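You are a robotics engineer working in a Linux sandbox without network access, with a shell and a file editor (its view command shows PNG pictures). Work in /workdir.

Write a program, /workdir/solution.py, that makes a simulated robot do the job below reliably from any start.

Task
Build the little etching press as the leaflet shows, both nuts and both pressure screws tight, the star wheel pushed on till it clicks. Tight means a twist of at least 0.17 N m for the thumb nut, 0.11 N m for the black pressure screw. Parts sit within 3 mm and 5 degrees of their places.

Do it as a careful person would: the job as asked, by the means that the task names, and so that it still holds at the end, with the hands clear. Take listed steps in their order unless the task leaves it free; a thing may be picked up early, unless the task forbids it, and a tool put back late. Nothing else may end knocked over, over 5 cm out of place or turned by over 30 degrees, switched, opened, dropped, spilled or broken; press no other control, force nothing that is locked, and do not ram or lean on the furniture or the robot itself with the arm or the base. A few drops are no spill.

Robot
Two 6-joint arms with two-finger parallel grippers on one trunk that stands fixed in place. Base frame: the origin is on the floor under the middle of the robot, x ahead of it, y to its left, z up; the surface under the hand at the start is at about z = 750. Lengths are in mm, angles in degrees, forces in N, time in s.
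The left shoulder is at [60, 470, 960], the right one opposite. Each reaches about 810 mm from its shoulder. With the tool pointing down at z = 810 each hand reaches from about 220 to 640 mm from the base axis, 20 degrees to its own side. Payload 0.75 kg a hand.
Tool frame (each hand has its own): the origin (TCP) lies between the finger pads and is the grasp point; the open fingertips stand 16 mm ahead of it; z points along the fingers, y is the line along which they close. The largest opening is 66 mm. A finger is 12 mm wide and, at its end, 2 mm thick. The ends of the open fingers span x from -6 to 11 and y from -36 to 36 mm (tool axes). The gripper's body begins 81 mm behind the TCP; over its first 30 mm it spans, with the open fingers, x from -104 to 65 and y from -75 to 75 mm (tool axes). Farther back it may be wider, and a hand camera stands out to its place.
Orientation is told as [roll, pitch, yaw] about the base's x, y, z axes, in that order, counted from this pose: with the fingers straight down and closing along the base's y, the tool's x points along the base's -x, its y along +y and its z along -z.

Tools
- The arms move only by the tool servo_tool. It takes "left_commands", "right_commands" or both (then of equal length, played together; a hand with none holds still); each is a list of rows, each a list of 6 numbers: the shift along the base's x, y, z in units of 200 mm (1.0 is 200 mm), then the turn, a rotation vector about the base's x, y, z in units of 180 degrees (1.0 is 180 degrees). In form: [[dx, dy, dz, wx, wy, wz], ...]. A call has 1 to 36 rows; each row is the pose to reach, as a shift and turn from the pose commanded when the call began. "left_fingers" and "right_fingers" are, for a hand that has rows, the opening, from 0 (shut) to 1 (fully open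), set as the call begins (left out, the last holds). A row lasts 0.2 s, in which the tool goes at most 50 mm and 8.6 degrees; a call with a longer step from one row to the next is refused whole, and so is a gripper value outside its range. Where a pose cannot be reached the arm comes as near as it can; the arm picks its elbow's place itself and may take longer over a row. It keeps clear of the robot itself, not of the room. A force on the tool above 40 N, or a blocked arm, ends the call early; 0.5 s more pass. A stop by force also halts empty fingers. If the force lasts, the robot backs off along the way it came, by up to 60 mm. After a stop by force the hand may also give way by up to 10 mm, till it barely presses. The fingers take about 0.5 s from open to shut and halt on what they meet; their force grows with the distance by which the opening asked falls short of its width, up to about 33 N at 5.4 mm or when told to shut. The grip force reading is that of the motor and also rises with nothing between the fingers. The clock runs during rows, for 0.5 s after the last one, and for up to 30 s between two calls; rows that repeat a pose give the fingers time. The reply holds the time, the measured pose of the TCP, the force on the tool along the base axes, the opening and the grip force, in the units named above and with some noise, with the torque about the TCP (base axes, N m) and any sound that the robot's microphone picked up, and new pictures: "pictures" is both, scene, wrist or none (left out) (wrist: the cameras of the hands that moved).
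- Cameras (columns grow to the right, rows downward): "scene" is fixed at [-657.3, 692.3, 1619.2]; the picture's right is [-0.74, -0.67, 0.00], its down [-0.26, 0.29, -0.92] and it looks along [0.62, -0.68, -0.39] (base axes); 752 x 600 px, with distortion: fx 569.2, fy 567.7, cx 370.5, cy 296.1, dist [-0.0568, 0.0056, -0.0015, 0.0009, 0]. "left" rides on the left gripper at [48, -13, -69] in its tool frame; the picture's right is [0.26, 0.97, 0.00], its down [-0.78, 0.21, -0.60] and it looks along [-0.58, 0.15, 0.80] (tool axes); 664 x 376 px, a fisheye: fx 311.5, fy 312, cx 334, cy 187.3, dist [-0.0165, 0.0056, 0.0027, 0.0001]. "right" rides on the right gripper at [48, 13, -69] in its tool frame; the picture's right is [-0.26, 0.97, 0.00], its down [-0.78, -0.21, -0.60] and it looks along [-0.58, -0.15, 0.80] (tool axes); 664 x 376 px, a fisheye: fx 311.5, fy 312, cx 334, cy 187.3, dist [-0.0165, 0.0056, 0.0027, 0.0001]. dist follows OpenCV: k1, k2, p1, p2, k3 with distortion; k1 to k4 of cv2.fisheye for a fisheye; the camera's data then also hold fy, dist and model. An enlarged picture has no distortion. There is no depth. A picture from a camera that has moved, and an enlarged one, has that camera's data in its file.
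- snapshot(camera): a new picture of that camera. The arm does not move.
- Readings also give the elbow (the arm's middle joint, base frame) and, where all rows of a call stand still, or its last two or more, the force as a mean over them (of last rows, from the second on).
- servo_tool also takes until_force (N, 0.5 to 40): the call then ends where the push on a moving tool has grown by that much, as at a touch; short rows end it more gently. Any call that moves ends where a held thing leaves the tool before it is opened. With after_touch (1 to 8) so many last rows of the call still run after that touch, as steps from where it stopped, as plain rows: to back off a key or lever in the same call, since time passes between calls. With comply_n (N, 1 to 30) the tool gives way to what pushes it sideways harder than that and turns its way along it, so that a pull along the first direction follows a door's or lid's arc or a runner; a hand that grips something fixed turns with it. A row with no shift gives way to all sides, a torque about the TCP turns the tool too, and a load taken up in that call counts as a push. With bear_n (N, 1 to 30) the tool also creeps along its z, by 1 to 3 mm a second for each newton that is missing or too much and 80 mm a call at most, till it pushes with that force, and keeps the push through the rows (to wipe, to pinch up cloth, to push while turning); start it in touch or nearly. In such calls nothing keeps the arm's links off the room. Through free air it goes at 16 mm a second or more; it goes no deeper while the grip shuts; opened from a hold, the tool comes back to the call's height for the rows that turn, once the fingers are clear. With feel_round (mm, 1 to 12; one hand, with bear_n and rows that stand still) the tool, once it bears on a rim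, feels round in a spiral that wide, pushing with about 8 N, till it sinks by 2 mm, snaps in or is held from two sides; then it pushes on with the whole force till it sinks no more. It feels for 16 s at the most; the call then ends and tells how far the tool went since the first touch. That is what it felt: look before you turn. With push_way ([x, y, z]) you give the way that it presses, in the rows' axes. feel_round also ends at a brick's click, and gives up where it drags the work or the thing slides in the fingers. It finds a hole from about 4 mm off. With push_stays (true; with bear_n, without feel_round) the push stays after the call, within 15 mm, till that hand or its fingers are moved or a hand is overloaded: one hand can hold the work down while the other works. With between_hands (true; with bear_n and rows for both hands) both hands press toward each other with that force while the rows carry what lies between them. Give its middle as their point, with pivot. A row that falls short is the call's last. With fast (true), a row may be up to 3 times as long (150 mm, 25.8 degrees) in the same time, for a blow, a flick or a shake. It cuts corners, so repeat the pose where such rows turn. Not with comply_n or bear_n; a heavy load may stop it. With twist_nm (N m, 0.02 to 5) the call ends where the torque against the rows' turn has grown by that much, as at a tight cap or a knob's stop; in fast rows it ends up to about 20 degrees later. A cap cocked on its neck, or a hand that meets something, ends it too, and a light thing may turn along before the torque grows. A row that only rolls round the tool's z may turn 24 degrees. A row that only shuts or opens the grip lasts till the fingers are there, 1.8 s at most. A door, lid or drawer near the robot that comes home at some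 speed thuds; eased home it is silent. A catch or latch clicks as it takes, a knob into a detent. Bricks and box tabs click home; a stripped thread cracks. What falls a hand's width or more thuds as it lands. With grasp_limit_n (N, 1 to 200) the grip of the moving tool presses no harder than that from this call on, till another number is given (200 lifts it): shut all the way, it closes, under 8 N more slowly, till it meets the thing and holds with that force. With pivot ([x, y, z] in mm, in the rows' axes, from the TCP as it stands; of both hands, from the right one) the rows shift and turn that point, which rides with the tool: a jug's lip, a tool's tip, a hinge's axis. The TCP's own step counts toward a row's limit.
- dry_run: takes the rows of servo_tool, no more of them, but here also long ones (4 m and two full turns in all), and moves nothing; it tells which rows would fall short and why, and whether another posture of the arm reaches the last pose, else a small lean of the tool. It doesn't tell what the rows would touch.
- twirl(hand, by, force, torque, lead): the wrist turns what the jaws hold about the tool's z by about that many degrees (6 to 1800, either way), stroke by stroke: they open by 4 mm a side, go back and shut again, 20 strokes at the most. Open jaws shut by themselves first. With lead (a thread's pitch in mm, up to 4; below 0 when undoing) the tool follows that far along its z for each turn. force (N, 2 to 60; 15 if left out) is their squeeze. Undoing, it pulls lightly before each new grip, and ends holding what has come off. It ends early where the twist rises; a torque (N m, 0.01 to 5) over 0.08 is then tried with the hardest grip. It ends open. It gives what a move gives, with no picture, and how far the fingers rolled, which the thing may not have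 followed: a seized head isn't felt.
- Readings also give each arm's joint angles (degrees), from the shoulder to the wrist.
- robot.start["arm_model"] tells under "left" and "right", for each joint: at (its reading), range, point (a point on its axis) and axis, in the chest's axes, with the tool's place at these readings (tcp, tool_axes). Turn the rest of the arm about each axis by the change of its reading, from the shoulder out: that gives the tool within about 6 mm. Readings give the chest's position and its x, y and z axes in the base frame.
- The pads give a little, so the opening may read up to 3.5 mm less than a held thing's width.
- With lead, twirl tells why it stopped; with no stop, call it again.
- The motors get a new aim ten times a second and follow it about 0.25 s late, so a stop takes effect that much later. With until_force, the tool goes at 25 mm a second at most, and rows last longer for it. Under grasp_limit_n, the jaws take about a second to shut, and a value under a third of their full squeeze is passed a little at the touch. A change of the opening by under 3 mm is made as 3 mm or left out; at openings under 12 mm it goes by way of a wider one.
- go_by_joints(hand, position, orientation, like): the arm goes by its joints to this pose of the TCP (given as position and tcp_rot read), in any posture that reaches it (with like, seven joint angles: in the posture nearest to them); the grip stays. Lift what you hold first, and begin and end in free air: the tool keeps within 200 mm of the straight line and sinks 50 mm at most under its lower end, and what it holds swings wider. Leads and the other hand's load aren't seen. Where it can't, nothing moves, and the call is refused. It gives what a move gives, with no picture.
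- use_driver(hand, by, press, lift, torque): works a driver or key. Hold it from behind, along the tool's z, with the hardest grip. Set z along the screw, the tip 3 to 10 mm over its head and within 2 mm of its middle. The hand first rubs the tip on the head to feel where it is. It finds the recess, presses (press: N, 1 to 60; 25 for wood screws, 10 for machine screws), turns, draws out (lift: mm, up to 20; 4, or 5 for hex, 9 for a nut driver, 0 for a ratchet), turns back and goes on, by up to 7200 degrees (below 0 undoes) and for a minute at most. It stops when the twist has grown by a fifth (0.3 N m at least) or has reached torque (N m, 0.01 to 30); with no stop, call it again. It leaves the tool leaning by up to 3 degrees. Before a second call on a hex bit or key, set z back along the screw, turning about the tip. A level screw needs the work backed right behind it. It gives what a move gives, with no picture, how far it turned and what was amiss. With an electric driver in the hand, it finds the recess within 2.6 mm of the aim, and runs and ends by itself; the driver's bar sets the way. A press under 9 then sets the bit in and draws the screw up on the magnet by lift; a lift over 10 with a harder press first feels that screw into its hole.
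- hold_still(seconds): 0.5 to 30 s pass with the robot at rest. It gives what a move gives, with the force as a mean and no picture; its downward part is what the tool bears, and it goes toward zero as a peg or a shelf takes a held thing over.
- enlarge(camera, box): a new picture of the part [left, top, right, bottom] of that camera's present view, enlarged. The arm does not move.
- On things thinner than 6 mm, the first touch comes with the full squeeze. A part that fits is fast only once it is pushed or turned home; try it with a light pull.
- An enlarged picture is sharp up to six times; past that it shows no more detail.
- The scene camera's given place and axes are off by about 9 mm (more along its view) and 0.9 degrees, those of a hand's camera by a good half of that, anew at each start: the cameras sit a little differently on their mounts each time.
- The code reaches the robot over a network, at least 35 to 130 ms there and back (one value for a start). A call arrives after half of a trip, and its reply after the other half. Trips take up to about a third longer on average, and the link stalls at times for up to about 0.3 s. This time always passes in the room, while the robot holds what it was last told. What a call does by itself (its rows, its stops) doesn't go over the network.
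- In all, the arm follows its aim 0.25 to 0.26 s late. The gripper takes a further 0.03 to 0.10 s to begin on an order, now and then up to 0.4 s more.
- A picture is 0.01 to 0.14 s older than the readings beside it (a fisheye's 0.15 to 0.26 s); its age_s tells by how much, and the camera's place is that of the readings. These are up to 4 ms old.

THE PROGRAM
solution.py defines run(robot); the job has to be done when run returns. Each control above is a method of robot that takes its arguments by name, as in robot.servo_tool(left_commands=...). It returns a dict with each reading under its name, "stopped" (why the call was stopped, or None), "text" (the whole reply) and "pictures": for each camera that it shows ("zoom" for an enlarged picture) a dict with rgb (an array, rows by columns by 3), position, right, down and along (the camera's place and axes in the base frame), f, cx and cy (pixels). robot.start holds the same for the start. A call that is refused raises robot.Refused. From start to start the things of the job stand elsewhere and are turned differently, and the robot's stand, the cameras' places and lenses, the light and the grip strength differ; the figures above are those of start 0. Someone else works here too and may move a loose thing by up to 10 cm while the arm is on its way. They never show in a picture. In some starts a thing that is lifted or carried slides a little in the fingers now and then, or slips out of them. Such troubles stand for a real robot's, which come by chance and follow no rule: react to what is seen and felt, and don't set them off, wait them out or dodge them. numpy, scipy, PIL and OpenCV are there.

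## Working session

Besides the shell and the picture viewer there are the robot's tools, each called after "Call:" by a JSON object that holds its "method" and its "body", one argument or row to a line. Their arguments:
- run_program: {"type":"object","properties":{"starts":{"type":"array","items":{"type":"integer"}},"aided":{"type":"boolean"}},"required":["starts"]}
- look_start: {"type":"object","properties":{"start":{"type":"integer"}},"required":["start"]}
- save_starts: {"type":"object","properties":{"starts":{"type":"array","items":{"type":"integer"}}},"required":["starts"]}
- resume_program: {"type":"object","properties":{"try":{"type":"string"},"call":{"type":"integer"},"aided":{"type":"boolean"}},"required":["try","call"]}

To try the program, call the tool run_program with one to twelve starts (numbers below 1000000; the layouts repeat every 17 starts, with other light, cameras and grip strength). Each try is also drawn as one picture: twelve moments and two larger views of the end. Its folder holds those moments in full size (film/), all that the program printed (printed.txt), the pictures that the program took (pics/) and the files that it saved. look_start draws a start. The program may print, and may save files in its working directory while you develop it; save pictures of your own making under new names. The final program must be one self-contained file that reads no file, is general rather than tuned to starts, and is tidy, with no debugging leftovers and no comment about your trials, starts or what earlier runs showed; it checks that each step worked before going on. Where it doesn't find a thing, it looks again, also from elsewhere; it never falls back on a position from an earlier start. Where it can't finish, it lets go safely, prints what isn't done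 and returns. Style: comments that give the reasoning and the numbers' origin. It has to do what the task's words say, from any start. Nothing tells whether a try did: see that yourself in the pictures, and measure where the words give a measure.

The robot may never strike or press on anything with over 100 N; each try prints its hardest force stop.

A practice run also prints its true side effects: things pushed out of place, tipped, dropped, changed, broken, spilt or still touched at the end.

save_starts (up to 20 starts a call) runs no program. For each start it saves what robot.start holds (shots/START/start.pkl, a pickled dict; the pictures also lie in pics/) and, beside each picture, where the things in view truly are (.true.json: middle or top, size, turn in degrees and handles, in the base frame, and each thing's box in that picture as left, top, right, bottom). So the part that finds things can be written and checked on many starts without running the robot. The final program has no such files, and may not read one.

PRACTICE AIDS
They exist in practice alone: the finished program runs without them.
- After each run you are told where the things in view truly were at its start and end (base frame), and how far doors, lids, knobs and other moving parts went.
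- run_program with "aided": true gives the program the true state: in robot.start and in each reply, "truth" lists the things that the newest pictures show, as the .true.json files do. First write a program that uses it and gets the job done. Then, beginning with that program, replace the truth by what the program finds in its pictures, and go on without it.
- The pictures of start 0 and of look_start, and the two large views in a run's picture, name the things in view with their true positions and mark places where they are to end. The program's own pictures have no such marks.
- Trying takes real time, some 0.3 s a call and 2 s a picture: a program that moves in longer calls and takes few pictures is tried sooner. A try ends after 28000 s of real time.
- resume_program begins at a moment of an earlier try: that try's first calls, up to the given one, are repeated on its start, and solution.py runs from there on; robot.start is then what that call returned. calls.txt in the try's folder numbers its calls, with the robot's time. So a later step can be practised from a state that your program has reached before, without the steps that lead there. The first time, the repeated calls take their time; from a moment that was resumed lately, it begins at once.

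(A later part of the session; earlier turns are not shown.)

```bash
cd /workdir; cat src/70_plan.py src/80_handling.py src/90_job.py; cat dev/x_job.py dev/devaid.py dev/ed.py dev/build.py
```

```text
# ---------------------------------------------------------------------------------------------
# Choosing arm and grip. Where no single grip serves both to take a part and to seat it, the part
# is put down on the way, turned over or nearer to the other arm, and taken anew.
# ---------------------------------------------------------------------------------------------
BACK = 30.      # the open hand comes and goes along its own axis from this far
SPARE = 10.     # and opens this much wider than the part
LEG = 5.        # the cost of one more putting down and taking up, in the units of strain()


class Places:
    """Poses at which a part may be taken or let go, with a cost for each. It comes and goes along
    `way`, and is free of everything `entry` mm out. For a seat, `home` is where it is to end."""

    def __init__(self, poses, entry=12., costs=0., way=Z, home=None):
        self.poses, self.way, self.home = np.reshape(poses, (-1, 4, 4)), way, home
        self.out = np.outer(np.broadcast_to(entry, len(self.poses)) + 14, way)
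        self.costs = np.broadcast_to(costs, len(self.poses))


def rate(bench, arm, site, alike, places, grips, widths):
    """By place and grip (a tool pose in the part's axes): the cost, and the tool's pose."""
    tools = places.poses[:, None, None] @ alike @ grips[:, None]
    lean, tilt = angle(tools[..., :3, 2], -Z), abs(angle(tools[..., :3, 1], Z) - 90)
    cost = (lean / 60) ** 2 + (tilt / (25 if places.home is None else 45)) ** 2 + places.costs[:, None, None]
    index = np.argwhere((lean < 88) & (tilt < 58))
    i, j, k = index.T
    T, sums = tools[i, j, k], cost[i, j, k]
    q = arm.joints(T)
    sums += strain(q)
    for out, back in ((1, 0), (.5, 0), (0, BACK)):
        ok = np.isfinite(sums)
        other = arm.joints(pose(out * places.out[i[ok]]) @ T[ok] @ pose(-back * Z))
        sums[ok] += np.where(abs(other - q[ok]).max(-1) < 70, .3 * strain(other), np.inf)
    for width in np.unique(widths):
        for back in (0, 8, 18, BACK):
            ok = np.isfinite(sums) & (widths[j] == width)
            room = site.room(arm, T[ok] @ pose(-back * Z), min(width + SPARE, OPEN))
            sums[ok] += np.where(room > 0, .3 * (room < 1.5), np.inf)
    for culprit, failed in bench.failures:
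        if culprit is arm:
            apart = length(T[:, :3, 3] - failed[:3, 3]) / 40 + length(T[:, :3, :3] - failed[:3, :3]).sum(-1)
            sums += 2.5 * np.exp(-apart ** 2)
    cost[:] = np.inf
    cost[i, j, k] = sums
    i, j = np.indices(cost.shape[:2])
    return cost.min(2), tools[i, j, cost.argmin(2)]


def free_poses(site, kind):
    """Poses in which the part could be put down on the board, at its roomiest spots."""
    gap = cv2.distanceTransform((site.heights == BOARD_TOP).astype(np.uint8), cv2.DIST_L2, 3)
    spots = np.array(grid(range(BOARD[0], BOARD[1], 8), range(BOARD[2], BOARD[3], 8), [BOARD_TOP]))
    room = np.minimum(gap[tuple((spots[:, :2] - site.CORNER).astype(int).T)], 60) - length(spots) / 100
    poses = []
    while room.max() > 22 and len(poses) < 16:
        spot = spots[room.argmax()]
        poses.append(pose(spot) @ kind.lying(30, steady=True))
        room[length(spots - spot) < 75] = 0
    poses = np.vstack(poses)
    P = at(poses, kind.shape.P[::4]) * [1, 1, 0]
    return poses[((site.over(P, 8) == -BOARD_TOP) & (ground(P) == BOARD_TOP)).all(1)]


class Plan:
    """The cheapest way for a part to one of the seats, with at most two stops."""

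    def __init__(self, bench, part, seats, shelves=()):
        self.bench, self.part, self.site = bench, part, bench.site(part)
        self.seats, self.shelves, self.stops = seats, shelves, None
        self.finish = np.vstack([self.table(seat) for seat in seats]).min(0)

    def table(self, places):
        """The costs by place, arm and grip."""
        kind = self.part.kind
        return np.stack([rate(self.bench, arm, self.site, kind.alike, places, kind.grips, kind.widths)[0] + kind.risks
                         for arm in self.bench.arms], 1)

    def add_stops(self):
        """Works out what the rest of the way costs from each stop, and by each arm and grip."""
        kind = self.part.kind
        poses = free_poses(self.site, kind)
        rolls = kind.round * (abs(poses[:, 2, 2]) < .5) * (5 if kind.raised else 1.5)
        poses, rolls = np.array([*poses, *self.shelves]), np.r_[rolls, [0] * len(self.shelves)]
        tables = np.vstack([self.table(Places(some)) for some in np.array_split(poses, len(poses) // 40 + 1)])
        self.onward = self.finish
        for _ in range(2):
            rest = LEG + rolls + (tables + self.onward).min((1, 2))
            self.onward = np.minimum(self.finish, (tables + rest[:, None, None]).min(0))
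        self.stops = Places(poses, costs=np.minimum(rest, 99))      # a useless stop still frees the hand

    def taking(self):
        """The cost, the arm to take the part with, the tool's pose in the part's axes, the width there."""
        kind, here = self.part.kind, Places(self.part.T, self.part.entry)
        first = self.table(here)[0]
        costs = first + self.finish
        if not costs.min() < first.min() + self.finish.min() + LEG:
            self.add_stops()
            costs = first + self.onward
        note('plan', kind.name, self.part.middle(), 'take', first.min(1), 'finish', self.finish.min(1), 'direct', (first + self.finish).min(1), 'best', costs.min(1))  # DEV
        i, j = np.unravel_index(costs.argmin(), costs.shape)
        arm = self.bench.arms[i]
        tool = rate(self.bench, arm, self.site, kind.alike, here, kind.grips[[j]], kind.widths[[j]])[1][0, 0]
        return costs.min(), arm, inv(self.part.T) @ tool, kind.widths[j]

    def putting(self, arm):
        """Where to put the part, as it really sits in the hand: the places, which of them, the tool's pose."""
        part = self.part

        def best(places):
            costs, tools = rate(self.bench, arm, self.site, part.kind.alike, places, inv(part.grip)[None], np.r_[part.width])
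            return costs.min(), places, costs.argmin(), tools[costs.argmin(), 0]

        options = [best(seat) for seat in self.seats]
        if self.stops is None and min(option[0] for option in options) > self.finish.min() + 2 * LEG:
            self.add_stops()
        if self.stops is not None:
            options.append(best(self.stops))
        cost, places, i, tool = min(options, key=lambda option: option[0])
        note('put', [round(float(o[0]), 1) for o in options], places.home is not None, places.poses[i][:3, 3], 'lean', angle(tool[:3, 2], -Z))  # DEV
        if not np.isfinite(cost):
            raise Trouble(f'there is no place for the {part.kind.name} as it is held')
        return places, i, tool


# ---------------------------------------------------------------------------------------------
# Taking and putting.
# ---------------------------------------------------------------------------------------------
def misfit(kind, T, goal):
    """How far the part at T is from the goal, in mm and degrees, whichever way round it lies."""
    turned = length(as_step(inv(goal @ kind.alike) @ T)[:, 3:]).min()
    if kind.round:
        turned = angle((goal @ kind.alike)[:, :3, 2], T[:3, 2]).min()
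    return length(at(T, kind.shape.middle) - at(goal, kind.shape.middle)), turned


def locate(bench, arm, part, doubt):
    """Looks at a lying part from where the hand is, and corrects its pose. False if it is not there."""
    kind = part.kind
    picture = arm.look(kind.shape, part.T)
    blockers = bench.blockers(part, picture)
    fits = [Fit(kind.shape, part.T, [picture], doubt * np.array([1, 1, 1, 1, 1, 1.5]), span, blockers) for span in (1, doubt)]
    if max(fit.score for fit in fits) < .62 and doubt > 2:
        again = bench.match(kind, part.middle(), picture, 15)
        fits += [again.fit] if again else []
    fit = max(fits, key=lambda fit: fit.score)
    note('  locate', kind.name, [round(float(f.score), 2) for f in fits], fit.weakest, fit.count, 'moved', as_step(inv(part.T) @ fit.T), 'at', at(fit.T, kind.shape.middle), truth(arm, kind, fit.T))  # DEV
    keep(picture, kind.shape, fit.T, 'locate', blockers)  # DEV
    if fit.score < kind.sure - .08 or fit.count < 30:
        return False
    part.T, part.fit = fit.T, fit
    return True


def inspect(bench, arm):
    """Finds how the part sits in the hand. The pads centre it and square it; it may slide or swing between them."""
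    part, shape = arm.held, arm.held.kind.shape
    if arm.width < part.width - 6:
        raise Trouble(f'the {part.kind.name} has left the hand')
    picture = arm.look(shape, arm.tool() @ part.grip)
    tool = arm.tool(picture.q)
    part.T = tool @ part.grip
    blockers, fits = bench.blockers(part, picture), []
    for slips in ([(0, 0, 0)], grid([-4, 0, 4], [-4, 0, 4], [-24, -12, 0, 12, 24])):
        for x, z, swing in slips:
            T = tool @ pose((x, 0, z + 10)) @ turn(Y, swing) @ pose(-10 * Z) @ part.grip
            fits += [Fit(shape, T, [picture], [3, 1, 3, 2.5, 7, 2.5], span, blockers, axes=tool) for span in (.7, 2.5)]
        fit = max(fits, key=lambda fit: fit.score)
        if fit.score > part.kind.sure + .05:
            break
    note('  inspect', part.kind.name, len(fits), fit.score, fit.count, 'slid', as_step(inv(tool) @ fit.T @ inv(part.grip)), 'w', arm.width, 'at', at(fit.T, shape.middle), truth(arm, part.kind, fit.T))  # DEV
    keep(picture, shape, fit.T, 'inspect', blockers)  # DEV
    if fit.score < .4:
        raise Trouble(f'the {part.kind.name} cannot be made out in the hand')
    part.T, part.grip = fit.T, inv(tool) @ fit.T


def let_go(arm, width):
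    """Opens a little and draws the hand back along its own axis."""
    arm.set_fingers(min(width + SPARE, OPEN))
    if arm.held:
        arm.held.grip = None
    arm.held, arm.bias = None, arm.bias * .5
    arm.glide(arm.tool() @ pose(-BACK * Z), rest=4)


def grasp(bench, arm, part, grip, width):
    """Comes to the part along the tool's axis, looking twice on the way, and shuts the fingers on it."""
    kind, site, planned = part.kind, bench.site(), part.T
    bench.use(arm).set_fingers(min(width + SPARE, OPEN), grasp_limit_n=kind.squeeze)

    def short_of(back):
        return part.T @ grip @ pose(-back * Z)

    for back in (2 * BACK, BACK):
        line = arm.joints(np.array([short_of(b) for b in (BACK, back)]))
        if reachable(line).all() and np.ptp(line, axis=0).max() < 70 and site.clears(arm, line, False).all() \
                and travel(arm, site, line[-1]):
            break
    else:
        raise Trouble(f'there is no way to the {kind.name}')
    for back, doubt in ((20, 4), (7, 1.5)):
        if not locate(bench, arm, part, doubt):
            bench.lose(part)
            raise Trouble(f'the {kind.name} is not where it was')
        if length(as_step(inv(planned @ grip) @ part.T @ grip)) > 14:
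            raise Trouble(f'the {kind.name} lies otherwise than was planned for')
        arm.glide(short_of(back), 8, rest=4, learn=.7)
        note('  near', back, as_step(inv(short_of(back)) @ arm.tool()))  # DEV
    arm.glide(short_of(0), 4, rest=3)
    note('  at', as_step(inv(short_of(0)) @ arm.tool()))  # DEV
    arm.set_fingers(0)
    arm.opening = width
    note('  shut', arm.width, width, arm.reply[arm.name + '_grasp_force'], as_step(inv(short_of(0)) @ arm.tool()))  # DEV
    if not -5 < arm.width - width < 2.5:
        let_go(arm, max(width, arm.width))
        raise Trouble(f'the fingers have not shut squarely on the {kind.name}')
    if part.untouched and kind.raised:
        bench.stands.append((kind.stand, part.T))
    part.grip, part.width, part.untouched, arm.held = inv(arm.tool()) @ part.T, width, False, part


def take(bench, arm, part, grip, width):
    grasp(bench, arm, part, grip, width)
    arm.glide(pose((part.entry + 14) * Z) @ arm.tool(), rest=4, learn=.7)
    inspect(bench, arm)


def line_up(bench, arm, plan):
    """Brings the held part before its place. Gives the places, the part's goal and its entry there."""
    part = arm.held
    for _ in range(3):
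        places, i, tool = plan.putting(arm)
        bench.trying = arm, tool
        goal = tool @ part.grip
        if not travel(arm, plan.site, arm.joints(pose(places.out[i]) @ tool)):
            raise Trouble(f'there is no way to bring the {part.kind.name}')
        inspect(bench, arm)
        if length(as_step(inv(tool) @ goal @ inv(part.grip))) < 4:
            return places, goal, length(places.out[i]) - 14
    raise Trouble(f'the {part.kind.name} keeps sliding in the fingers')


def insert(arm, goal, entry, way):
    """Moves the held part in along the way. The joints' play leaves each move a little off, so the
    part nears the mouth in ever shorter moves, each of which takes out what the last one missed."""
    part = arm.held

    def move(out, learn):
        arm.glide(pose(out * way) @ goal @ inv(part.grip), 5, rest=3, learn=learn)
        off = at(arm.tool() @ part.grip, part.kind.shape.middle) - at(goal, part.kind.shape.middle) - out * way
        note('    in', out, off, as_step(arm.tool() @ part.grip @ inv(goal))[3:], np.array(arm.reply[arm.name + '_wrist_force']))  # DEV
        return off @ way, length(np.cross(off, way))

    for out in (9, 6, 4, 3, 2.5, 2):
        if move(entry + out, .7)[1] < .5 and out < 5:
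            break
    for out in [*np.arange(entry - 7, 4, -22), .3]:
        if move(out, .3)[0] > 2.5 and move(out - 2, .3)[0] > 4:
            arm.glide(pose((entry + 14) * way) @ goal @ inv(part.grip), rest=4)
            raise Trouble(f'the {part.kind.name} does not go in')


def put(bench, arm, plan):
    """Puts the held part where the plan says. True if that is its seat and it is seen to sit there."""
    part = arm.held
    places, goal, entry = line_up(bench, arm, plan)
    insert(arm, goal, entry, places.way)
    let_go(arm, part.width)
    part.T, part.entry = goal, entry
    if places.home is not None:
        alike = places.home @ part.kind.alike
        part.T = alike[length(as_step(inv(alike) @ goal)[:, 3:]).argmin()]
        part.entry += goal[2, 3] - part.T[2, 3]
    seen = locate(bench, arm, part, 2)
    if places.home is not None:
        note('  seated', seen, misfit(part.kind, part.T, places.home))  # DEV
        part.seated = True
    return part.seated


def recover(bench):
    """After trouble: notes what has left a hand."""
    for arm in bench.arms:
        if arm.held:
            arm.read(arm.robot.hold_still(seconds=.5))
            if arm.width < arm.held.width - 6:
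                arm.held.T = arm.tool() @ arm.held.grip
                bench.lose(arm.held)
                arm.held = None
                arm.set_fingers(20)
    if bench.trying:
        bench.failures.append(bench.trying)
    bench.trying = None


def install(bench, kind, seats, shelves=(), finish=put):
    """Gets a part of that kind into one of the seats, by as many moves and tries as it takes."""
    for _ in range(14):
        try:
            arm = next((arm for arm in bench.arms if arm.held), None)
            plans = [Plan(bench, part, seats, shelves) for part in ([arm.held] if arm else bench.loose(kind))]
            plan = plans[0]
            if not arm:
                (cost, arm, grip, width), plan = min(((p.taking(), p) for p in plans), key=lambda pair: pair[0][0])
                if not np.isfinite(cost):
                    bench.lose(plan.part)
                    raise Trouble(f'no grip gets the {kind.name} to its seat')
                bench.trying = arm, plan.part.T @ grip
                note('take', arm.name, kind.name, 'lean', angle((plan.part.T @ grip)[:3, 2], -Z), 't', arm.reply['t'])  # DEV
                take(bench, arm, plan.part, grip, width)
            if finish(bench, arm, plan):
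                return plan.part
        except Trouble as trouble:
            note('TROUBLE', trouble)  # DEV
            reason = trouble
            recover(bench)
    raise Trouble(f'the {kind.name} is not in place')


# ---------------------------------------------------------------------------------------------
# The job, in the leaflet's order. Heights follow from the models: the slots' floor is at 12 and
# their mouth at 105, the V of a block holds a bearing 16 over its foot, and so on upward.
# ---------------------------------------------------------------------------------------------
def seat(x, y, z, entry, R=SAME, slide=0, way=Z):
    """Where the hand cannot follow a part to the bottom of its slot, the part may slide the last
    `slide` mm by itself; the less the better. In the slot's very mouth it may also be a little askew,
    which lends the arm a centimetre of reach."""
    home = pose((x, y, z)) @ R
    choices = [(h, 0, 0) for h in np.linspace(slide, 0, int(slide / 2) + 1)]
    if slide > entry - 10:
        choices += grid(np.arange(slide, slide - 7, -2), [-3, 0, 3], [-1.2, 0, 1.2])
    h, roll, yaw = np.array(choices, float).T
    poses = pose(np.outer(h, Z) + (x, y, z)) @ turn(X, roll) @ turn(Z, yaw) @ R
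    return Places(poses, entry - h, h / 8 + abs(roll) / 4 + abs(yaw), way, home)


BED_STOPS = [seat(0, y, 43, 83) for y in (-58, -46, 46, 58)]
STEPS = [(SHORT, [seat(CHEEK, 0, 12, 93, slide=89)]), (SHORT, [seat(-CHEEK, 0, 12, 93, slide=89)]),
         (LOWER, [seat(0, 0, 28, 87, ON_SIDE, 40)]),
         (GUIDE, [seat(0, -NOTCH, 35, 13, ON_SIDE, 2)]), (GUIDE, [seat(0, NOTCH, 35, 13, ON_SIDE, 2)]),
         (BED, BED_STOPS), (FELT, [seat(0, 0, 51, 75)]), (UPPER, [seat(0, 0, 71, 44, ON_SIDE, 10)]),
         (TALL, [seat(CHEEK, 0, 75.3, 30, slide=22)]), (TALL, [seat(-CHEEK, 0, 75.3, 30, slide=22)]),
         (CROSSHEAD, [seat(0, 0, 105, 21, slide=2)]),
         (NUT, [seat(CHEEK, -STUD, 113, 13)]), (NUT, [seat(-CHEEK, STUD, 113, 13)]),
         (SCREW, [seat(CHEEK, 0, 101.3, 24)]), (SCREW, [seat(-CHEEK, 0, 101.3, 24)]),
         (STAR, [seat(-48, 0, 71, 20, turn(Y, -90), way=-X)])]


def centre_bed(bench, bed):
    """The posts leave no room for fingers at the bed's middle, so it is put on its rollers off centre,
    taken anew near its outer end and rolled home."""
    home = pose((0, 0, 43)) @ turn(Z, 180 * (bed.T[0, 0] < 0))
    grips = pinches(grid([0], [-72, -60, 60, 72], [4.5]), X, FROM_ABOVE, 1.5)
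    for _ in range(5):
        try:
            site, ends = bench.site(bed), Places([bed.T, home], entry=0)
            costs = np.array([rate(bench, arm, site, SAME[None], ends, grips, np.full(len(grips), 58))[0].sum(0)
                              for arm in bench.arms])
            i, j = np.unravel_index(costs.argmin(), costs.shape)
            if not np.isfinite(costs.min()):
                break
            arm = bench.arms[i]
            bench.trying = arm, bed.T @ grips[j]
            grasp(bench, arm, bed, grips[j], 58)
            inspect(bench, arm)
            for share in (.6, .6, .6, 1):
                level = pose((0, 0, bed.T[2, 3] - 43)) @ home
                here = arm.tool() @ bed.grip
                arm.glide(here @ step(share * as_step(inv(here) @ level)) @ inv(bed.grip), 4, rest=3, learn=.5)
                note('    roll', as_step(arm.tool() @ bed.grip))  # DEV
            bed.T = arm.tool() @ bed.grip
            let_go(arm, 58)
            if locate(bench, arm, bed, 2) and np.all(np.less(misfit(BED, bed.T, home), (1.8, 1.5))):
                return
        except Trouble as trouble:
            note('TROUBLE', trouble)  # DEV
            recover(bench)
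    raise Trouble('the bed is not centred')
def run(robot):
    import sys;sys.path.insert(0,'/workdir/dev');import devaid
    b=Bench(devaid.Proxy(robot))
    b.get_bearings();b.survey();note('SAVED',devaid.save(b,'s0'))
    for p in b.parts: note(p.kind.name,p.middle(),p.fit.score)
    try:
        for n,(kind,seats) in enumerate(STEPS[:11]):
            part=install(b,kind,seats,[STEPS[4][1][0].home] if n==3 else [])
            if kind is BED: centre_bed(b,part)
            note('SAVED',n+1,devaid.save(b,'s%d'%(n+1)))
    except Trouble as t: print('FAILED',t)
    for a in b.arms: park(a,b.site())
import os,pickle,numpy as np,cv2
from truth import FR
N=[0];LAST={}
def start(): return int(os.getcwd().split('start')[-1].split('_')[0])
class Proxy:
    def __init__(s,r): s.r=r;s.start=r.start;s.Refused=r.Refused;s.n=0
    def __getattr__(s,k):
        f=getattr(s.r,k)
        def g(**a):
            s.n+=1;o=f(**a)
            if o.get('pictures'): LAST['truth']=o.get('truth')
            return o
        return g
def truth(arm,kind,T):
    t=LAST.get('truth')
    if not t: return ''
    if isinstance(t,dict): t=t.get('things',t)
    m=T[:3,:3]@kind.shape.middle+T[:3,3];o=np.array([*FR[start()%17],765])
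    c=[(np.linalg.norm(np.array(x['centre'])-o-m),i) for i,x in enumerate(t) if kind.name in x['name'] and 'centre' in x]
    if not c: return 'TRUE none'
    x=t[min(c)[1]];return 'TRUE %s yaw %s tilt %s'%((np.array(x['centre'])-o).astype(int),x.get('yaw'),x.get('tilt'))
def keep(G,p,shape,T,tag,blockers=()):
    k=460/p.rgb.shape[0];I=cv2.resize(p.rgb,None,fx=k,fy=k,interpolation=cv2.INTER_AREA)
    for u in G['seen_edges'](shape,T,p,blockers)[1]: cv2.circle(I,tuple(np.round(((u+.5)*k-.5)*8).astype(int)),5,(0,255,255),-1,cv2.LINE_AA,3)
    N[0]+=1;cv2.imwrite('k%03d_%s.jpg'%(N[0],tag),I[:,:,::-1]);G['note']('     pic',N[0])
def save(b,name):
    r=b.arms[0].robot
    st=dict(n=r.n,arms=[{k:v for k,v in vars(a).items() if k not in('robot','reply','lens','held')} for a in b.arms],
        parts=[(p.kind.name,{k:v for k,v in vars(p).items() if k not in('kind','fit')},p.fit.score) for p in b.parts],
        stands=[T for s,T in b.stands],start={k:v for k,v in r.start.items()},held=[b.parts.index(a.held) if a.held else None for a in b.arms])
    pickle.dump(st,open(name+'.pkl','wb'));return r.n
def load(G,robot,f):
    st=pickle.load(open(f,'rb'));r=Proxy(robot);now=r.start;r.start=st['start'];b=G['Bench'](r);r.n=st['n']
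    class F: pass
    for n,v,s in st['parts']:
        p=G['Part']([k for k in G['KINDS'] if k.name==n][0],None,F());p.fit.score=s;vars(p).update(v);b.parts.append(p)
    for a,v,h in zip(b.arms,st['arms'],st['held']):
        vars(a).update(v);a.reply=now;a.held=None if h is None else b.parts[h]
    return b
def sub(p,a,b):
    p='/workdir/src/'+p;s=open(p).read();assert a in s,(p,a);open(p,'w').write(s.replace(a,b))
def cut(p,a,b,new):
    p='/workdir/src/'+p;s=open(p).read();i=s.index(a);j=s.index(b,i) if b else len(s);open(p,'w').write(s[:i]+new+s[j:])
import sys,glob,re
final='final' in sys.argv
src=''.join(open(f).read() for f in sorted(glob.glob('/workdir/src/[0-9]*.py')))
if final: src=''.join(l for l in src.splitlines(True) if '# DEV' not in l)
open('/workdir/dev/lib.py','w').write(src)
extra=[a for a in sys.argv[1:] if a.endswith('.py')]
if extra: src+='\n'+open(extra[0]).read()
if 'lib' not in sys.argv: open('/workdir/solution.py','w').write(src)
```

```bash
cd /workdir; grep -n "SAVED\|TROUBLE" runs/024_start3/notes.txt | cut -c1-200; awk '/SAVED 6/{f=1} f' runs/024_start3/notes.txt | cut -c1-220 | head -70
```

```text
96:52| SAVED 165
165:62| TROUBLE the short bearing block does not go in
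183:62| SAVED 1 236
211:65| TROUBLE the short bearing block does not go in
223:66| TROUBLE the short bearing block does not go in
233:67| TROUBLE the short bearing block does not go in
249:68| SAVED 2 299
278:68| SAVED 3 328
332:71| SAVED 4 382
360:72| SAVED 5 412
438:74| SAVED 6 494
463:75| TROUBLE the felt does not go in
475:75| TROUBLE the felt does not go in
490:75| TROUBLE the felt does not go in
503:75| TROUBLE the felt does not go in
515:75| TROUBLE the felt does not go in
530:76| TROUBLE the felt does not go in
542:76| TROUBLE the felt does not go in
554:76| TROUBLE the felt does not go in
569:76| TROUBLE the felt does not go in
585:76| TROUBLE the felt does not go in
597:77| TROUBLE the felt does not go in
609:77| TROUBLE the felt does not go in
625:77| TROUBLE the felt does not go in
640:77| TROUBLE the felt does not go in
74| SAVED 6 494
74| plan felt [-169.7     1.13    7.87] take [0. 0.] finish [0.3  0.06] direct [0.61 0.13] best [0.61 0.13]
74| take right felt lean 16.09 t 715.8
74|   locate felt [0.62, 0.81] 0.76 277 moved [ 0.37  1.64 -0.84 -0.62  0.04 -0.11] at [-170.06   -0.55    7.06] TRUE [-170    0    7] yaw -90.0 tilt 0
74|      pic 57
74|   near 20 [-2.28 -0.15  0.41 -0.24 -0.44  0.33]
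74|   locate felt [0.88, 0.88] 0.87 247 moved [ 0.04 -0.1   0.14  0.09  0.52 -0.07] at [-170.12   -0.45    7.2 ] TRUE [-170    0    7] yaw -90.0 tilt 0
74|      pic 58
74|   near 7 [ 1.1  -0.25  1.13  0.02  0.09 -0.05]
74|   at [-0.07  0.1  -0.67  0.15 -0.11 -0.15]
74|   shut 53.6 54.0 8.2 [0.57 0.52 3.25 0.2  0.09 0.05]
74|   inspect felt 2 0.76 203 slid [ 0.15  0.26 -0.19 -0.17 -0.66 -0.16] w 53.6 at [-170.49   -2.19   31.75] TRUE [-171   -1   32] yaw -90.0 tilt 0
74|      pic 59
74| put [0.1] True [ 0.  0. 51.] lean 15.76
74|   inspect felt 2 0.88 200 slid [-0.65  0.09  0.25  0.25  1.15  0.44] w 53.6 at [  1.63  -0.95 143.77] TRUE [  1  -1 143] yaw 90.0 tilt 0
74|      pic 60
74|     in 84.0 [-1.22 -0.34  1.  ] [-0.07 -0.    0.19] [-6.9 -4.9 -0.5]
74|     in 81.0 [0.96 1.34 1.12] [ 0.22 -0.1  -0.13] [1.3 0.8 1.4]
74|     in 79.0 [ 0.88 -0.24 -0.19] [-0.28 -0.19  0.24] [-0.2  0.9  2.2]
74|     in 78.0 [-0.16 -0.2  -1.3 ] [-0.17 -0.09  0.27] [ 5.4  4.4 -0.5]
74|     in 68.0 [-0.74 -0.13 -0.49] [ 0.23 -0.1  -0.13] [0.1 0.6 2.4]
74|     in 46.0 [-0.21  0.04 -0.03] [ 0.25 -0.19 -0.16] [1.8 1.3 1.6]
74|     in 24.0 [-0.69 -0.25 -0.78] [-0.03  0.21 -0.05] [-0.4  1.   1. ]
74|     in 0.3 [0.88 0.57 3.11] [ 0.28 -0.17  0.05] [0.7 1.8 6. ]
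75|     in -1.7 [1.3  1.41 5.16] [ 0.48 -0.27 -0.08] [1.4 1.3 9.7]
75| TROUBLE the felt does not go in
75| put [2.5] True [ 0.  0. 51.] lean 14.61
75|   inspect felt 2 0.88 200 slid [ 0.07 -0.04 -0.08 -0.03 -0.11 -0.03] w 53.6 at [  2.06   0.19 142.92] TRUE [  2   0 142] yaw 90.0 tilt 1
75|      pic 61
75|     in 84.0 [-1.16  0.56 -0.15] [ 0.12 -0.04  0.31] [0.2 0.9 2.2]
75|     in 81.0 [-0.57  0.17 -0.24] [ 0.02  0.06 -0.06] [1.9 0.9 1.6]
75|     in 79.0 [-0.25 -0.15 -1.9 ] [-0.17  0.26 -0.01] [1.5 1.3 2.3]
75|     in 68.0 [ 0.29 -0.68  0.07] [-0.17 -0.03  0.01] [0.9 0.8 2.1]
75|     in 46.0 [-0.08 -0.05 -0.69] [ 0.05  0.07 -0.06] [1.9 0.9 0.6]
75|     in 24.0 [-0.68 -0.25  1.74] [ 0.26 -0.12  0.09] [ 2.4 -0.1  2.7]
75|     in 0.3 [0.27 0.89 3.12] [ 0.18 -0.11 -0.01] [-1.  -1.5  6. ]
75|     in -1.7 [0.41 1.22 5.09] [ 0.27 -0.21 -0.04] [-1.3 -2.1  8.9]
75| TROUBLE the felt does not go in
75| put [5.1] True [ 0.  0. 51.] lean 14.72
75|   inspect felt 2 0.88 200 slid [ 0.05  0.02 -0.03  0.02 -0.15 -0.02] w 53.6 at [  2.09   0.52 143.79] TRUE [  2   0 143] yaw 90.0 tilt 1
75|      pic 62
75|     in 84.0 [-1.15 -0.04 -0.48] [ 0.28 -0.02  0.44] [1.4 1.2 2.4]
75|     in 81.0 [ 0.74 -0.83 -1.41] [-0.23  0.18 -0.32] [-5.6 -5.4 -0.4]
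75|     in 79.0 [-0.91 -0.25 -0.86] [ 0.08 -0.12  0.41] [ 7.1  5.  -1. ]
75|     in 78.0 [-1.14 -0.46 -0.47] [-0.43  0.18 -0.22] [-6.2 -5.  -0.9]
75|     in 77.5 [0.32 2.06 1.02] [ 0.18  0.07 -0.04] [-4.6 -2.5  0.1]
75|     in 77.0 [ 0.04 -0.16 -0.84] [-0.02  0.08  0.06] [ 5.4  3.7 -0.9]
75|     in 68.0 [ 0.55 -0.79  0.12] [-0.02 -0.31  0.26] [0.1 1.5 3.2]
75|     in 46.0 [ 0.76 -1.32  0.58] [-0.01 -0.3  -0.24] [1.  1.  1.8]
75|     in 24.0 [-0.85 -0.12  0.07] [ 0.12  0.19 -0.01] [-0.4  0.3  2.6]
75|     in 0.3 [0.16 0.59 3.29] [ 0.33 -0.09  0.01] [-0.5 -0.6  5.8]
75|     in -1.7 [1.22 1.28 5.15] [ 0.32 -0.39 -0.47] [-1.2 -1.3 10.7]
75| TROUBLE the felt does not go in
75| put [7.6] True [ 0.  0. 51.] lean 14.86
75|   inspect felt 2 0.86 200 slid [-0.04 -0.    0.06 -0.1  -0.08 -0.06] w 53.6 at [  0.35  -0.26 142.16] TRUE [  0   0 141] yaw 90.0 tilt 1
75|      pic 63
75|     in 84.0 [0.03 0.04 0.65] [ 0.3  -0.24  0.14] [0.5 0.  1.7]
75|     in 81.0 [-0.07 -0.95 -2.72] [-0.3   0.45 -0.38] [-2.8 -1.6  0. ]
75|     in 79.0 [-1.03  1.13  0.3 ] [ 0.1  -0.04  0.29] [ 7.1  5.2 -0.9]
75|     in 78.0 [ 0.38 -0.32 -1.37] [-0.2  -0.04 -0.21] [-0.8 -0.3  1.5]
75|     in 68.0 [-0.24  0.46  1.54] [ 0.31 -0.23  0.34] [0.7 1.8 2. ]
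75|     in 46.0 [0.19 0.38 1.35] [ 0.13 -0.13  0.27] [0.2 1.1 0.9]
75|     in 24.0 [-0.5  -0.68  0.75] [-0.06 -0.12  0.37] [0.8 2.5 2.5]
75|     in 0.3 [0.81 0.3  3.09] [ 0.06 -0.21  0.34] [-0.6 -0.3  6.5]
75|     in -1.7 [2.36 1.29 5.12] [ 0.45 -0.02 -0.5 ] [-1.1 -1.2  8. ]
75| TROUBLE the felt does not go in
75| put [10.1] True [ 0.  0. 51.] lean 14.94
75|   inspect felt 2 0.87 200 slid [-0.13  0.04  0.07  0.23  0.35  0.21] w 53.6 at [  1.2    0.69 142.63] TRUE [  1   0 142] yaw 90.0 tilt 1
75|      pic 64
75|     in 84.0 [-0.61 -0.66 -0.54] [-0.06 -0.05 -0.04] [0.7 1.  1.9]
```

```bash
cd /workdir; grep -n "SAVED\|TROUBLE" runs/024_start2/notes.txt runs/024_start5/notes.txt | cut -c1-200; awk '/SAVED 5/{f=1} /SAVED 8/{f=0} f' runs/024_start2/notes.txt | grep -v pic | cut -c1-200 | head -120
```

```text
runs/024_start2/notes.txt:104:55| SAVED 176
runs/024_start2/notes.txt:128:56| TROUBLE there is no way to the short bearing block
runs/024_start2/notes.txt:156:58| SAVED 1 208
runs/024_start2/notes.txt:187:59| SAVED 2 237
runs/024_start2/notes.txt:213:60| SAVED 3 262
runs/024_start2/notes.txt:241:61| SAVED 4 289
runs/024_start2/notes.txt:246:61| TROUBLE the guide roller lies otherwise than was planned for
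runs/024_start2/notes.txt:273:61| SAVED 5 321
runs/024_start2/notes.txt:344:63| SAVED 6 394
runs/024_start2/notes.txt:371:63| TROUBLE the felt does not go in
runs/024_start2/notes.txt:386:64| TROUBLE the felt does not go in
runs/024_start2/notes.txt:398:64| TROUBLE the felt does not go in
runs/024_start2/notes.txt:410:64| TROUBLE the felt does not go in
runs/024_start2/notes.txt:424:64| TROUBLE the felt does not go in
runs/024_start2/notes.txt:439:64| TROUBLE the felt does not go in
runs/024_start2/notes.txt:454:65| TROUBLE the felt does not go in
runs/024_start2/notes.txt:468:65| TROUBLE the felt does not go in
runs/024_start2/notes.txt:483:65| SAVED 7 540
runs/024_start2/notes.txt:508:66| TROUBLE the long-shafted roller does not go in
runs/024_start2/notes.txt:521:66| SAVED 8 579
runs/024_start2/notes.txt:545:70| TROUBLE the tall bearing block does not go in
runs/024_start2/notes.txt:560:70| SAVED 9 619
runs/024_start2/notes.txt:587:71| SAVED 10 646
runs/024_start2/notes.txt:601:72| TROUBLE the right arm was stopped: stopped in row 10 (right hand): the held thing left the tool; the commanded pose is now the measured one
runs/024_start2/notes.txt:659:75| SAVED 11 729
runs/024_start5/notes.txt:125:55| SAVED 198
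runs/024_start5/notes.txt:171:56| SAVED 1 226
runs/024_start5/notes.txt:200:57| SAVED 2 253
runs/024_start5/notes.txt:227:58| SAVED 3 279
runs/024_start5/notes.txt:279:60| SAVED 4 330
runs/024_start5/notes.txt:308:61| SAVED 5 359
runs/024_start5/notes.txt:352:62| SAVED 6 402
runs/024_start5/notes.txt:354:62| TROUBLE no grip gets the felt to its seat
runs/024_start5/notes.txt:383:63| SAVED 7 429
runs/024_start5/notes.txt:411:64| SAVED 8 458
runs/024_start5/notes.txt:464:71| SAVED 9 512
runs/024_start5/notes.txt:492:73| SAVED 10 542
runs/024_start5/notes.txt:516:73| TROUBLE the crosshead does not go in
runs/024_start5/notes.txt:525:73| TROUBLE the crosshead does not go in
runs/024_start5/notes.txt:534:74| TROUBLE the crosshead does not go in
runs/024_start5/notes.txt:543:74| TROUBLE the crosshead does not go in
runs/024_start5/notes.txt:553:74| TROUBLE the crosshead does not go in
runs/024_start5/notes.txt:565:74| TROUBLE the crosshead does not go in
runs/024_start5/notes.txt:577:75| TROUBLE the crosshead does not go in
runs/024_start5/notes.txt:589:75| TROUBLE the crosshead does not go in
runs/024_start5/notes.txt:601:75| TROUBLE the crosshead does not go in
runs/024_start5/notes.txt:612:76| TROUBLE the crosshead does not go in
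runs/024_start5/notes.txt:623:76| TROUBLE the crosshead does not go in
runs/024_start5/notes.txt:638:76| SAVED 11 698
61| SAVED 5 321
62| plan bed [ 55.08 280.24   7.09] take [ 0. inf] finish [0.   0.25] direct [ 0. inf] best [ 0. inf]
62| take left bed lean 1.47 t 448.2
62|   locate bed [0.93, 0.93] 0.92 502 moved [-0.04  1.56 -0.27  1.59 -0.43  0.02] at [ 55.01 281.68   6.78] TRUE [ 55 280   8] yaw -90.0 tilt 0
62|   near 20 [ 0.45 -1.93  0.39  0.09  0.26 -0.05]
62|   locate bed [0.88, 0.88] 0.82 453 moved [-0.09  0.19  0.52 -0.26  0.01  0.  ] at [ 54.92 281.88   7.3 ] TRUE [ 55 280   8] yaw -90.0 tilt 0
62|   near 7 [0.42 0.11 0.61 0.13 0.06 0.18]
62|   at [ 0.17 -0.32  0.32  0.12  0.03 -0.24]
62|   shut 57.5 58.0 33.3 [-0.34 -0.21  0.63  0.12 -0.08 -0.35]
62|   inspect bed 2 0.82 408 slid [-0.86 -0.11  0.2   0.14  0.49 -0.2 ] w 57.5 at [ 54.49 284.96  29.76] TRUE [ 55 282  30] yaw -89.0 tilt 1
62| put [inf, inf, inf, inf, 5.0] False [-156.  174.   -5.] lean 0.57
62|   inspect bed 2 0.88 402 slid [ 2.08  0.01  0.24 -0.18 -0.66  0.06] w 57.5 at [-157.43  175.13   22.48] TRUE [-158  176   24] yaw 90.0 tilt 0
62|     in 21.0 [-0.07  1.42  0.22] [0.23 0.26 0.13] [-2.7  3.5 -1.3]
62|     in 18.0 [-0.14  0.45 -0.44] [-0.12 -0.18  0.16] [ 2.  -0.5 -0.6]
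62|     in 16.0 [ 1.67 -1.53  0.58] [-0.04 -0.07 -0.24] [-0.9  2.3 -0.4]
62|     in 15.0 [-1.09  0.28 -0.21] [ 0.08  0.12 -0.03] [ 0.5 -0.6 -0.9]
62|     in 14.5 [ 1.39 -1.01  0.56] [-0.1  -0.18  0.37] [-3.4  3.4 -0.8]
62|     in 14.0 [-1.04  0.86 -0.82] [-0.02  0.11 -0.12] [-1.4 -1.7 -0.1]
62|     in 5.0 [0.34 0.27 1.44] [-0.07 -0.13  0.01] [-2.9  2.8 -0.3]
62|     in 0.3 [-0.05 -0.21  1.06] [-0.05  0.06  0.23] [-3.4  2.9 -0.3]
62|   locate bed [0.94, 0.94] 0.92 493 moved [ 0.54  1.03 -1.13  0.8  -0.12  0.17] at [-156.54  173.02   -2.14] TRUE [-157  173   -1] yaw 90.0 tilt 0
62| plan bed [-156.54  173.02   -2.14] take [ 0. inf] finish [0.   0.25] direct [ 0. inf] best [ 0. inf]
62| take left bed lean 0.81 t 487.5
62|   locate bed [0.94, 0.94] 0.93 490 moved [ 0.37 -0.23 -0.37  0.19  0.04 -0.04] at [-156.91  173.26   -2.5 ] TRUE [-157  173   -1] yaw 90.0 tilt 0
62|   near 20 [1.73 0.58 2.01 0.17 0.11 0.04]
62|   locate bed [0.92, 0.92] 0.9 453 moved [-0.49 -0.14  0.77 -0.26  0.04  0.04] at [-156.42  173.4    -1.74] TRUE [-157  173   -1] yaw 90.0 tilt 0
62|   near 7 [ 1.62  0.5   0.81  0.16 -0.19  0.03]
62|   at [-0.27  1.26 -1.44 -0.05  0.16 -0.19]
62|   shut 57.5 58.0 32.8 [-1.54  1.11 -1.51 -0.26 -0.12 -0.4 ]
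62|   inspect bed 2 0.87 405 slid [-0.42  1.24  0.33 -0.32  0.02 -0.21] w 57.5 at [-156.86  172.15   25.85] TRUE [-157  172   27] yaw 91.0 tilt 0
62| put [inf, inf, inf, 0.0] True [ 0. 58. 43.] lean 0.14
62|   inspect bed 2 0.85 405 slid [-1.02  0.09  0.52  0.2  -0.06  0.05] w 57.5 at [ -1.43  60.86 144.24] TRUE [ -1  59 145] yaw -90.0 tilt 0
62|     in 92.0 [ 0.73 -0.33 -1.95] [-0.09 -0.22 -0.15] [-0.7  0.1 -0.9]
62|     in 89.0 [-2.15  0.42 -0.93] [ 0.07  0.69 -0.06] [ 1.4 -0.6 -0.8]
62|     in 87.0 [ 0.66  0.15 -2.36] [-0.08 -0.23 -0.01] [ 2.2 -1.2 -1.1]
62|     in 86.0 [-0.63 -0.3   0.66] [ 0.12 -0.01 -0.04] [-4.   2.7 -2.9]
62|     in 85.5 [-0.15 -2.14  0.51] [-0.38 -0.14 -0.02] [ 0.  -0.6 -0.5]
62|     in 85.0 [-1.13  1.61 -0.73] [ 0.3   0.29 -0.03] [-1.5  1.6 -0.9]
62|     in 76.0 [ 1.85 -0.52  0.55] [-0.26 -0.35  0.05] [ 2.  -1.  -0.5]
62|     in 54.0 [ 1.39 -0.72  0.65] [-0.42 -0.38  0.2 ] [ 0.7 -1.2 -1.4]
62|     in 32.0 [-0.68  1.19 -1.45] [ 0.27  0.3  -0.28] [-1.5  2.7 -1.8]
62|     in 10.0 [ 1.5  -0.48  1.52] [-0.08 -0.14 -0.26] [ 2.6 -0.6 -0.8]
62|     in 0.3 [0.87 0.25 0.7 ] [ 0.05 -0.15 -0.1 ] [ 0.5  0.3 -0.8]
63|   locate bed [0.9, 0.9] 0.88 511 moved [ 0.41  2.48 -1.12 -0.03 -0.18  0.09] at [ 0.39 60.48 45.88] TRUE [ 0 59 46] yaw -90.0 tilt 0
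63|   seated True (np.float64(2.745193862986119), np.float64(0.2029180432560119))
63|   locate bed [0.88, 0.88] 0.78 780 moved [ 0.02 -1.96 -0.5  -0.86 -0.61 -0.05] at [ 0.38 58.58 45.38] TRUE [ 0 59 46] yaw -90.0 tilt 0
63|   near 20 [ 0.64  0.49 -0.79 -0.07 -0.15 -0.  ]
63|   locate bed [0.85, 0.85] 0.76 782 moved [-0.14 -0.64  0.65  0.23  0.33 -0.03] at [ 0.25 57.93 46.04] TRUE [ 0 59 46] yaw -90.0 tilt 0
63|   near 7 [-0.09  1.53 -1.52 -0.19  0.04  0.04]
63|   at [-0.68 -0.79  1.05 -0.    0.09 -0.42]
63|   shut 57.5 58 33.4 [-1.58 -1.36  1.53 -0.01 -0.2  -0.63]
63|   inspect bed 2 0.86 732 slid [-0.69 -1.29 -0.23  0.04  0.36 -1.09] w 57.5 at [-0.14 56.58 46.55] TRUE [ 0 57 46] yaw -89.0 tilt 0
63|     roll [ 2.23 25.64 41.78  0.25 -0.28  0.97]
63|     roll [ 0.82 13.   41.88  0.26 -0.15  0.63]
63|     roll [-0.46  4.6  41.68  0.16 -0.04  0.31]
63|     roll [ 0.45  1.46 42.18  0.13  0.27 -0.02]
63|   locate bed [0.9, 0.9] 0.73 729 moved [-0.73 -0.06  0.23 -0.46 -0.41 -0.04] at [-0.29  1.42 46.41] TRUE [ 0  1 46] yaw -90.0 tilt 0
63| SAVED 6 394
63| plan felt [-170.06    1.28    7.23] take [0.   0.01] finish [0.06 0.25] direct [0.12 0.49] best [0.12 0.49]
63| take left felt lean 14.1 t 559.4
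63|   locate felt [0.79, 0.8] 0.75 250 moved [ 0.27 -0.76 -0.58  0.73  1.06 -0.63] at [-169.73    0.48    6.66] TRUE [-170    0    7] yaw -90.0 tilt 0
63|   near 20 [ 1.76 -2.28  2.91  0.31 -0.17  0.14]
63|   locate felt [0.91, 0.9] 0.88 244 moved [ 0.12  0.31  0.3   0.06 -0.35 -0.07] at [-169.63    0.79    6.95] TRUE [-170    0    7] yaw -90.0 tilt 0
63|   near 7 [ 0.02  0.33  1.76  0.02  0.22 -0.1 ]
63|   at [-0.13  0.53  1.47 -0.1   0.22  0.24]
63|   shut 53.4 54.0 7.5 [ 1.8  -0.1   3.73  0.22  0.61  0.24]
63|   inspect felt 2 0.89 193 slid [ 0.48 -0.11  0.88 -0.29  0.47  0.53] w 53.4 at [-170.18    1.42   33.56] TRUE [-171    1   33] yaw -91.0 tilt 0
63| put [0.1] True [ 0.  0. 51.] lean 15.15
63|   inspect felt 2 0.75 191 slid [ 0.62 -0.57 -0.35 -1.32 -1.04 -0.08] w 53.4 at [  0.53   1.11 142.5 ] TRUE [  0   1 142] yaw 91.0 tilt 1
63|     in 84.0 [ 0.04 -0.23 -1.18] [ 0.23  0.18 -0.18] [ 6.6 -5.7 -1.5]
63|     in 81.0 [-0.71 -1.02  0.47] [-0.17  0.07 -0.22] [ 7.  -4.2 -0.5]
63|     in 79.0 [-0.29  0.46 -0.23] [ 0.24 -0.02 -0.19] [0.1 1.1 2. ]
63|     in 78.0 [0.49 0.14 0.53] [0.06 0.09 0.39] [-0.4  0.7  2.2]
63|     in 77.5 [-0.28 -0.82  0.76] [-0.16  0.07 -0.1 ] [ 0.6 -0.2  1.9]
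63|     in 77.0 [ 0.35 -0.29 -2.03] [-0.13 -0.32  0.05] [ 0.2 -0.8  2.4]
63|     in 68.0 [-0.21  0.18  1.21] [-0.04 -0.03 -0.01] [ 0.7 -0.2  1.4]
63|     in 46.0 [-0.06  0.24  0.02] [-0.01 -0.06  0.13] [-0.1 -0.7  1.7]
63|     in 24.0 [ 0.48 -0.22  0.24] [ 0.09  0.2  -0.25] [-0.2 -1.3  1.6]
63|     in 0.3 [ 0.84 -0.75  3.62] [-0.38  0.05 -0.3 ] [1.5 1.  8.5]
63|     in -1.7 [ 1.56 -0.61  5.63] [-0.45 -0.14  0.27] [ 0.5  0.8 12.5]
63| TROUBLE the felt does not go in
64| put [2.6] True [ 0.  0. 51.] lean 16.27
64|   inspect felt 2 0.76 193 slid [-0.2   0.14  0.16  0.14  0.58 -0.3 ] w 53.4 at [  0.81   0.35 143.03] TRUE [  1   0 143] yaw 90.0 tilt 1
64|     in 84.0 [ 0.55  0.8  -0.89] [ 0.04 -0.06 -0.12] [ 0.7 -0.9  2. ]
64|     in 81.0 [-0.68 -0.61 -2.13] [-0.03  0.05  0.28] [0.9 0.  1. ]
64|     in 79.0 [-0.64 -0.75  1.65] [ 0.11  0.62 -0.32] [-5.4  3.1  0.4]
64|     in 78.0 [ 1.13  0.93 -0.93] [ 0.15 -0.26 -0.13] [ 6.3 -4.2 -0.6]
64|     in 77.5 [-0.7   0.56 -0.11] [-0.04  0.14  0.27] [ 6.7 -4.9 -1.7]
64|     in 77.0 [-1.04  0.26  0.54] [ 0.04  0.13 -0.24] [-5.2  3.6  0.3]
64|     in 68.0 [-0.6  -1.04  0.26] [-0.22 -0.56 -0.17] [ 1.6 -0.5  2.1]
64|     in 46.0 [-0.21 -0.65  0.22] [ 0.01 -0.39 -0.  ] [ 0.4 -0.7  1.2]
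64|     in 24.0 [-0.76  0.61  0.73] [ 0.05 -0.31  0.3 ] [ 0.2 -1.3  1.2]
64|     in 0.3 [ 0.23 -1.15  3.52] [-0.35 -0.08 -0.07] [-1.4  0.8  6.6]
64|     in -1.7 [ 1.14 -1.14  5.38] [-0.45 -0.27 -0.01] [-0.6  0.1 14. ]
64| TROUBLE the felt does not go in
64| put [5.1] True [ 0.  0. 51.] lean 15.68
64|   inspect felt 2 0.76 191 slid [-0.12 -0.06  0.12 -0.27  0.14 -0.17] w 53.4 at [  0.84  -0.73 144.88] TRUE [  1  -1 145] yaw 90.0 tilt 1
64|     in 84.0 [ 0.28  1.8  -3.54] [0.12 0.26 0.28] [-0.2 -0.5  1. ]
64|     in 81.0 [ 2.22  0.87 -0.5 ] [ 0.12 -0.34 -0.06] [-4.3  4.1 -1.4]
64|     in 79.0 [-0.27 -0.41 -0.04] [ 0.01  0.15 -0.09] [ 1.2 -0.4  1.9]
64|     in 68.0 [-1.15 -0.81  0.35] [-0.05 -0.15  0.08] [ 0.9 -0.8  2.3]
64|     in 46.0 [-0.51 -1.25  0.43] [0.07 0.02 0.04] [-0.1 -1.4  2.6]
64|     in 24.0 [-0.92 -0.28 -0.33] [-0.23 -0.04 -0.42] [ 0.2 -0.6  2.3]
64|     in 0.3 [-0.29 -0.42  3.38] [-0.29  0.03 -0.14] [1.  0.4 5.1]
64|     in -1.7 [ 0.4  -0.21  5.22] [-0.37 -0.06  0.3 ] [ 1.7 -0.2 11. ]
64| TROUBLE the felt does not go in
64| put [7.5] True [ 0.  0. 51.] lean 15.58
64|   inspect felt 2 0.76 192 slid [-0.09 -0.24  0.05 -0.79 -0.14 -0.21] w 53.4 at [ -1.38   0.35 141.48] TRUE [ -1   0 141] yaw 90.0 tilt 1
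64|     in 84.0 [ 0.31  0.33 -0.98] [ 0.29  0.   -0.03] [ 1.5 -0.4  2. ]
64|     in 81.0 [-0.32 -0.54 -0.56] [ 0.07 -0.02 -0.51] [ 0.2 -0.1  2.3]
64|     in 79.0 [-0.08 -0.36 -0.13] [-0.1  -0.01  0.11] [ 6.2 -4.4 -1. ]
64|     in 68.0 [ 0.1   0.23 -0.65] [ 0.01 -0.02  0.08] [ 0.9 -1.   1.2]
64|     in 46.0 [0.94 0.82 0.54] [ 0.05 -0.14  0.34] [ 0.8 -0.8  2.4]
64|     in 24.0 [ 0.01 -0.09  0.32] [-0.14  0.01 -0.09] [0.2 0.4 2.6]
64|     in 0.3 [ 0.21 -0.1   3.71] [-0.51  0.06  0.11] [ 1.4 -1.3  9.4]
64|     in -1.7 [ 0.52 -0.07  5.68] [-0.5  -0.03  0.34] [-2.1  2.4  9.1]
64| TROUBLE the felt does not go in
64| put [10.0] True [ 0.  0. 51.] lean 15.84
64|   inspect felt 2 0.76 188 slid [ 0.02 -0.05 -0.01 -0.18 -0.07 -0.04] w 53.4 at [ -0.82   0.2  141.75] TRUE [ -1   0 142] yaw 90.0 tilt 2
64|     in 84.0 [ 1.32  0.46 -0.23] [0.46 0.09 0.08] [0.7 0.3 2.1]
```

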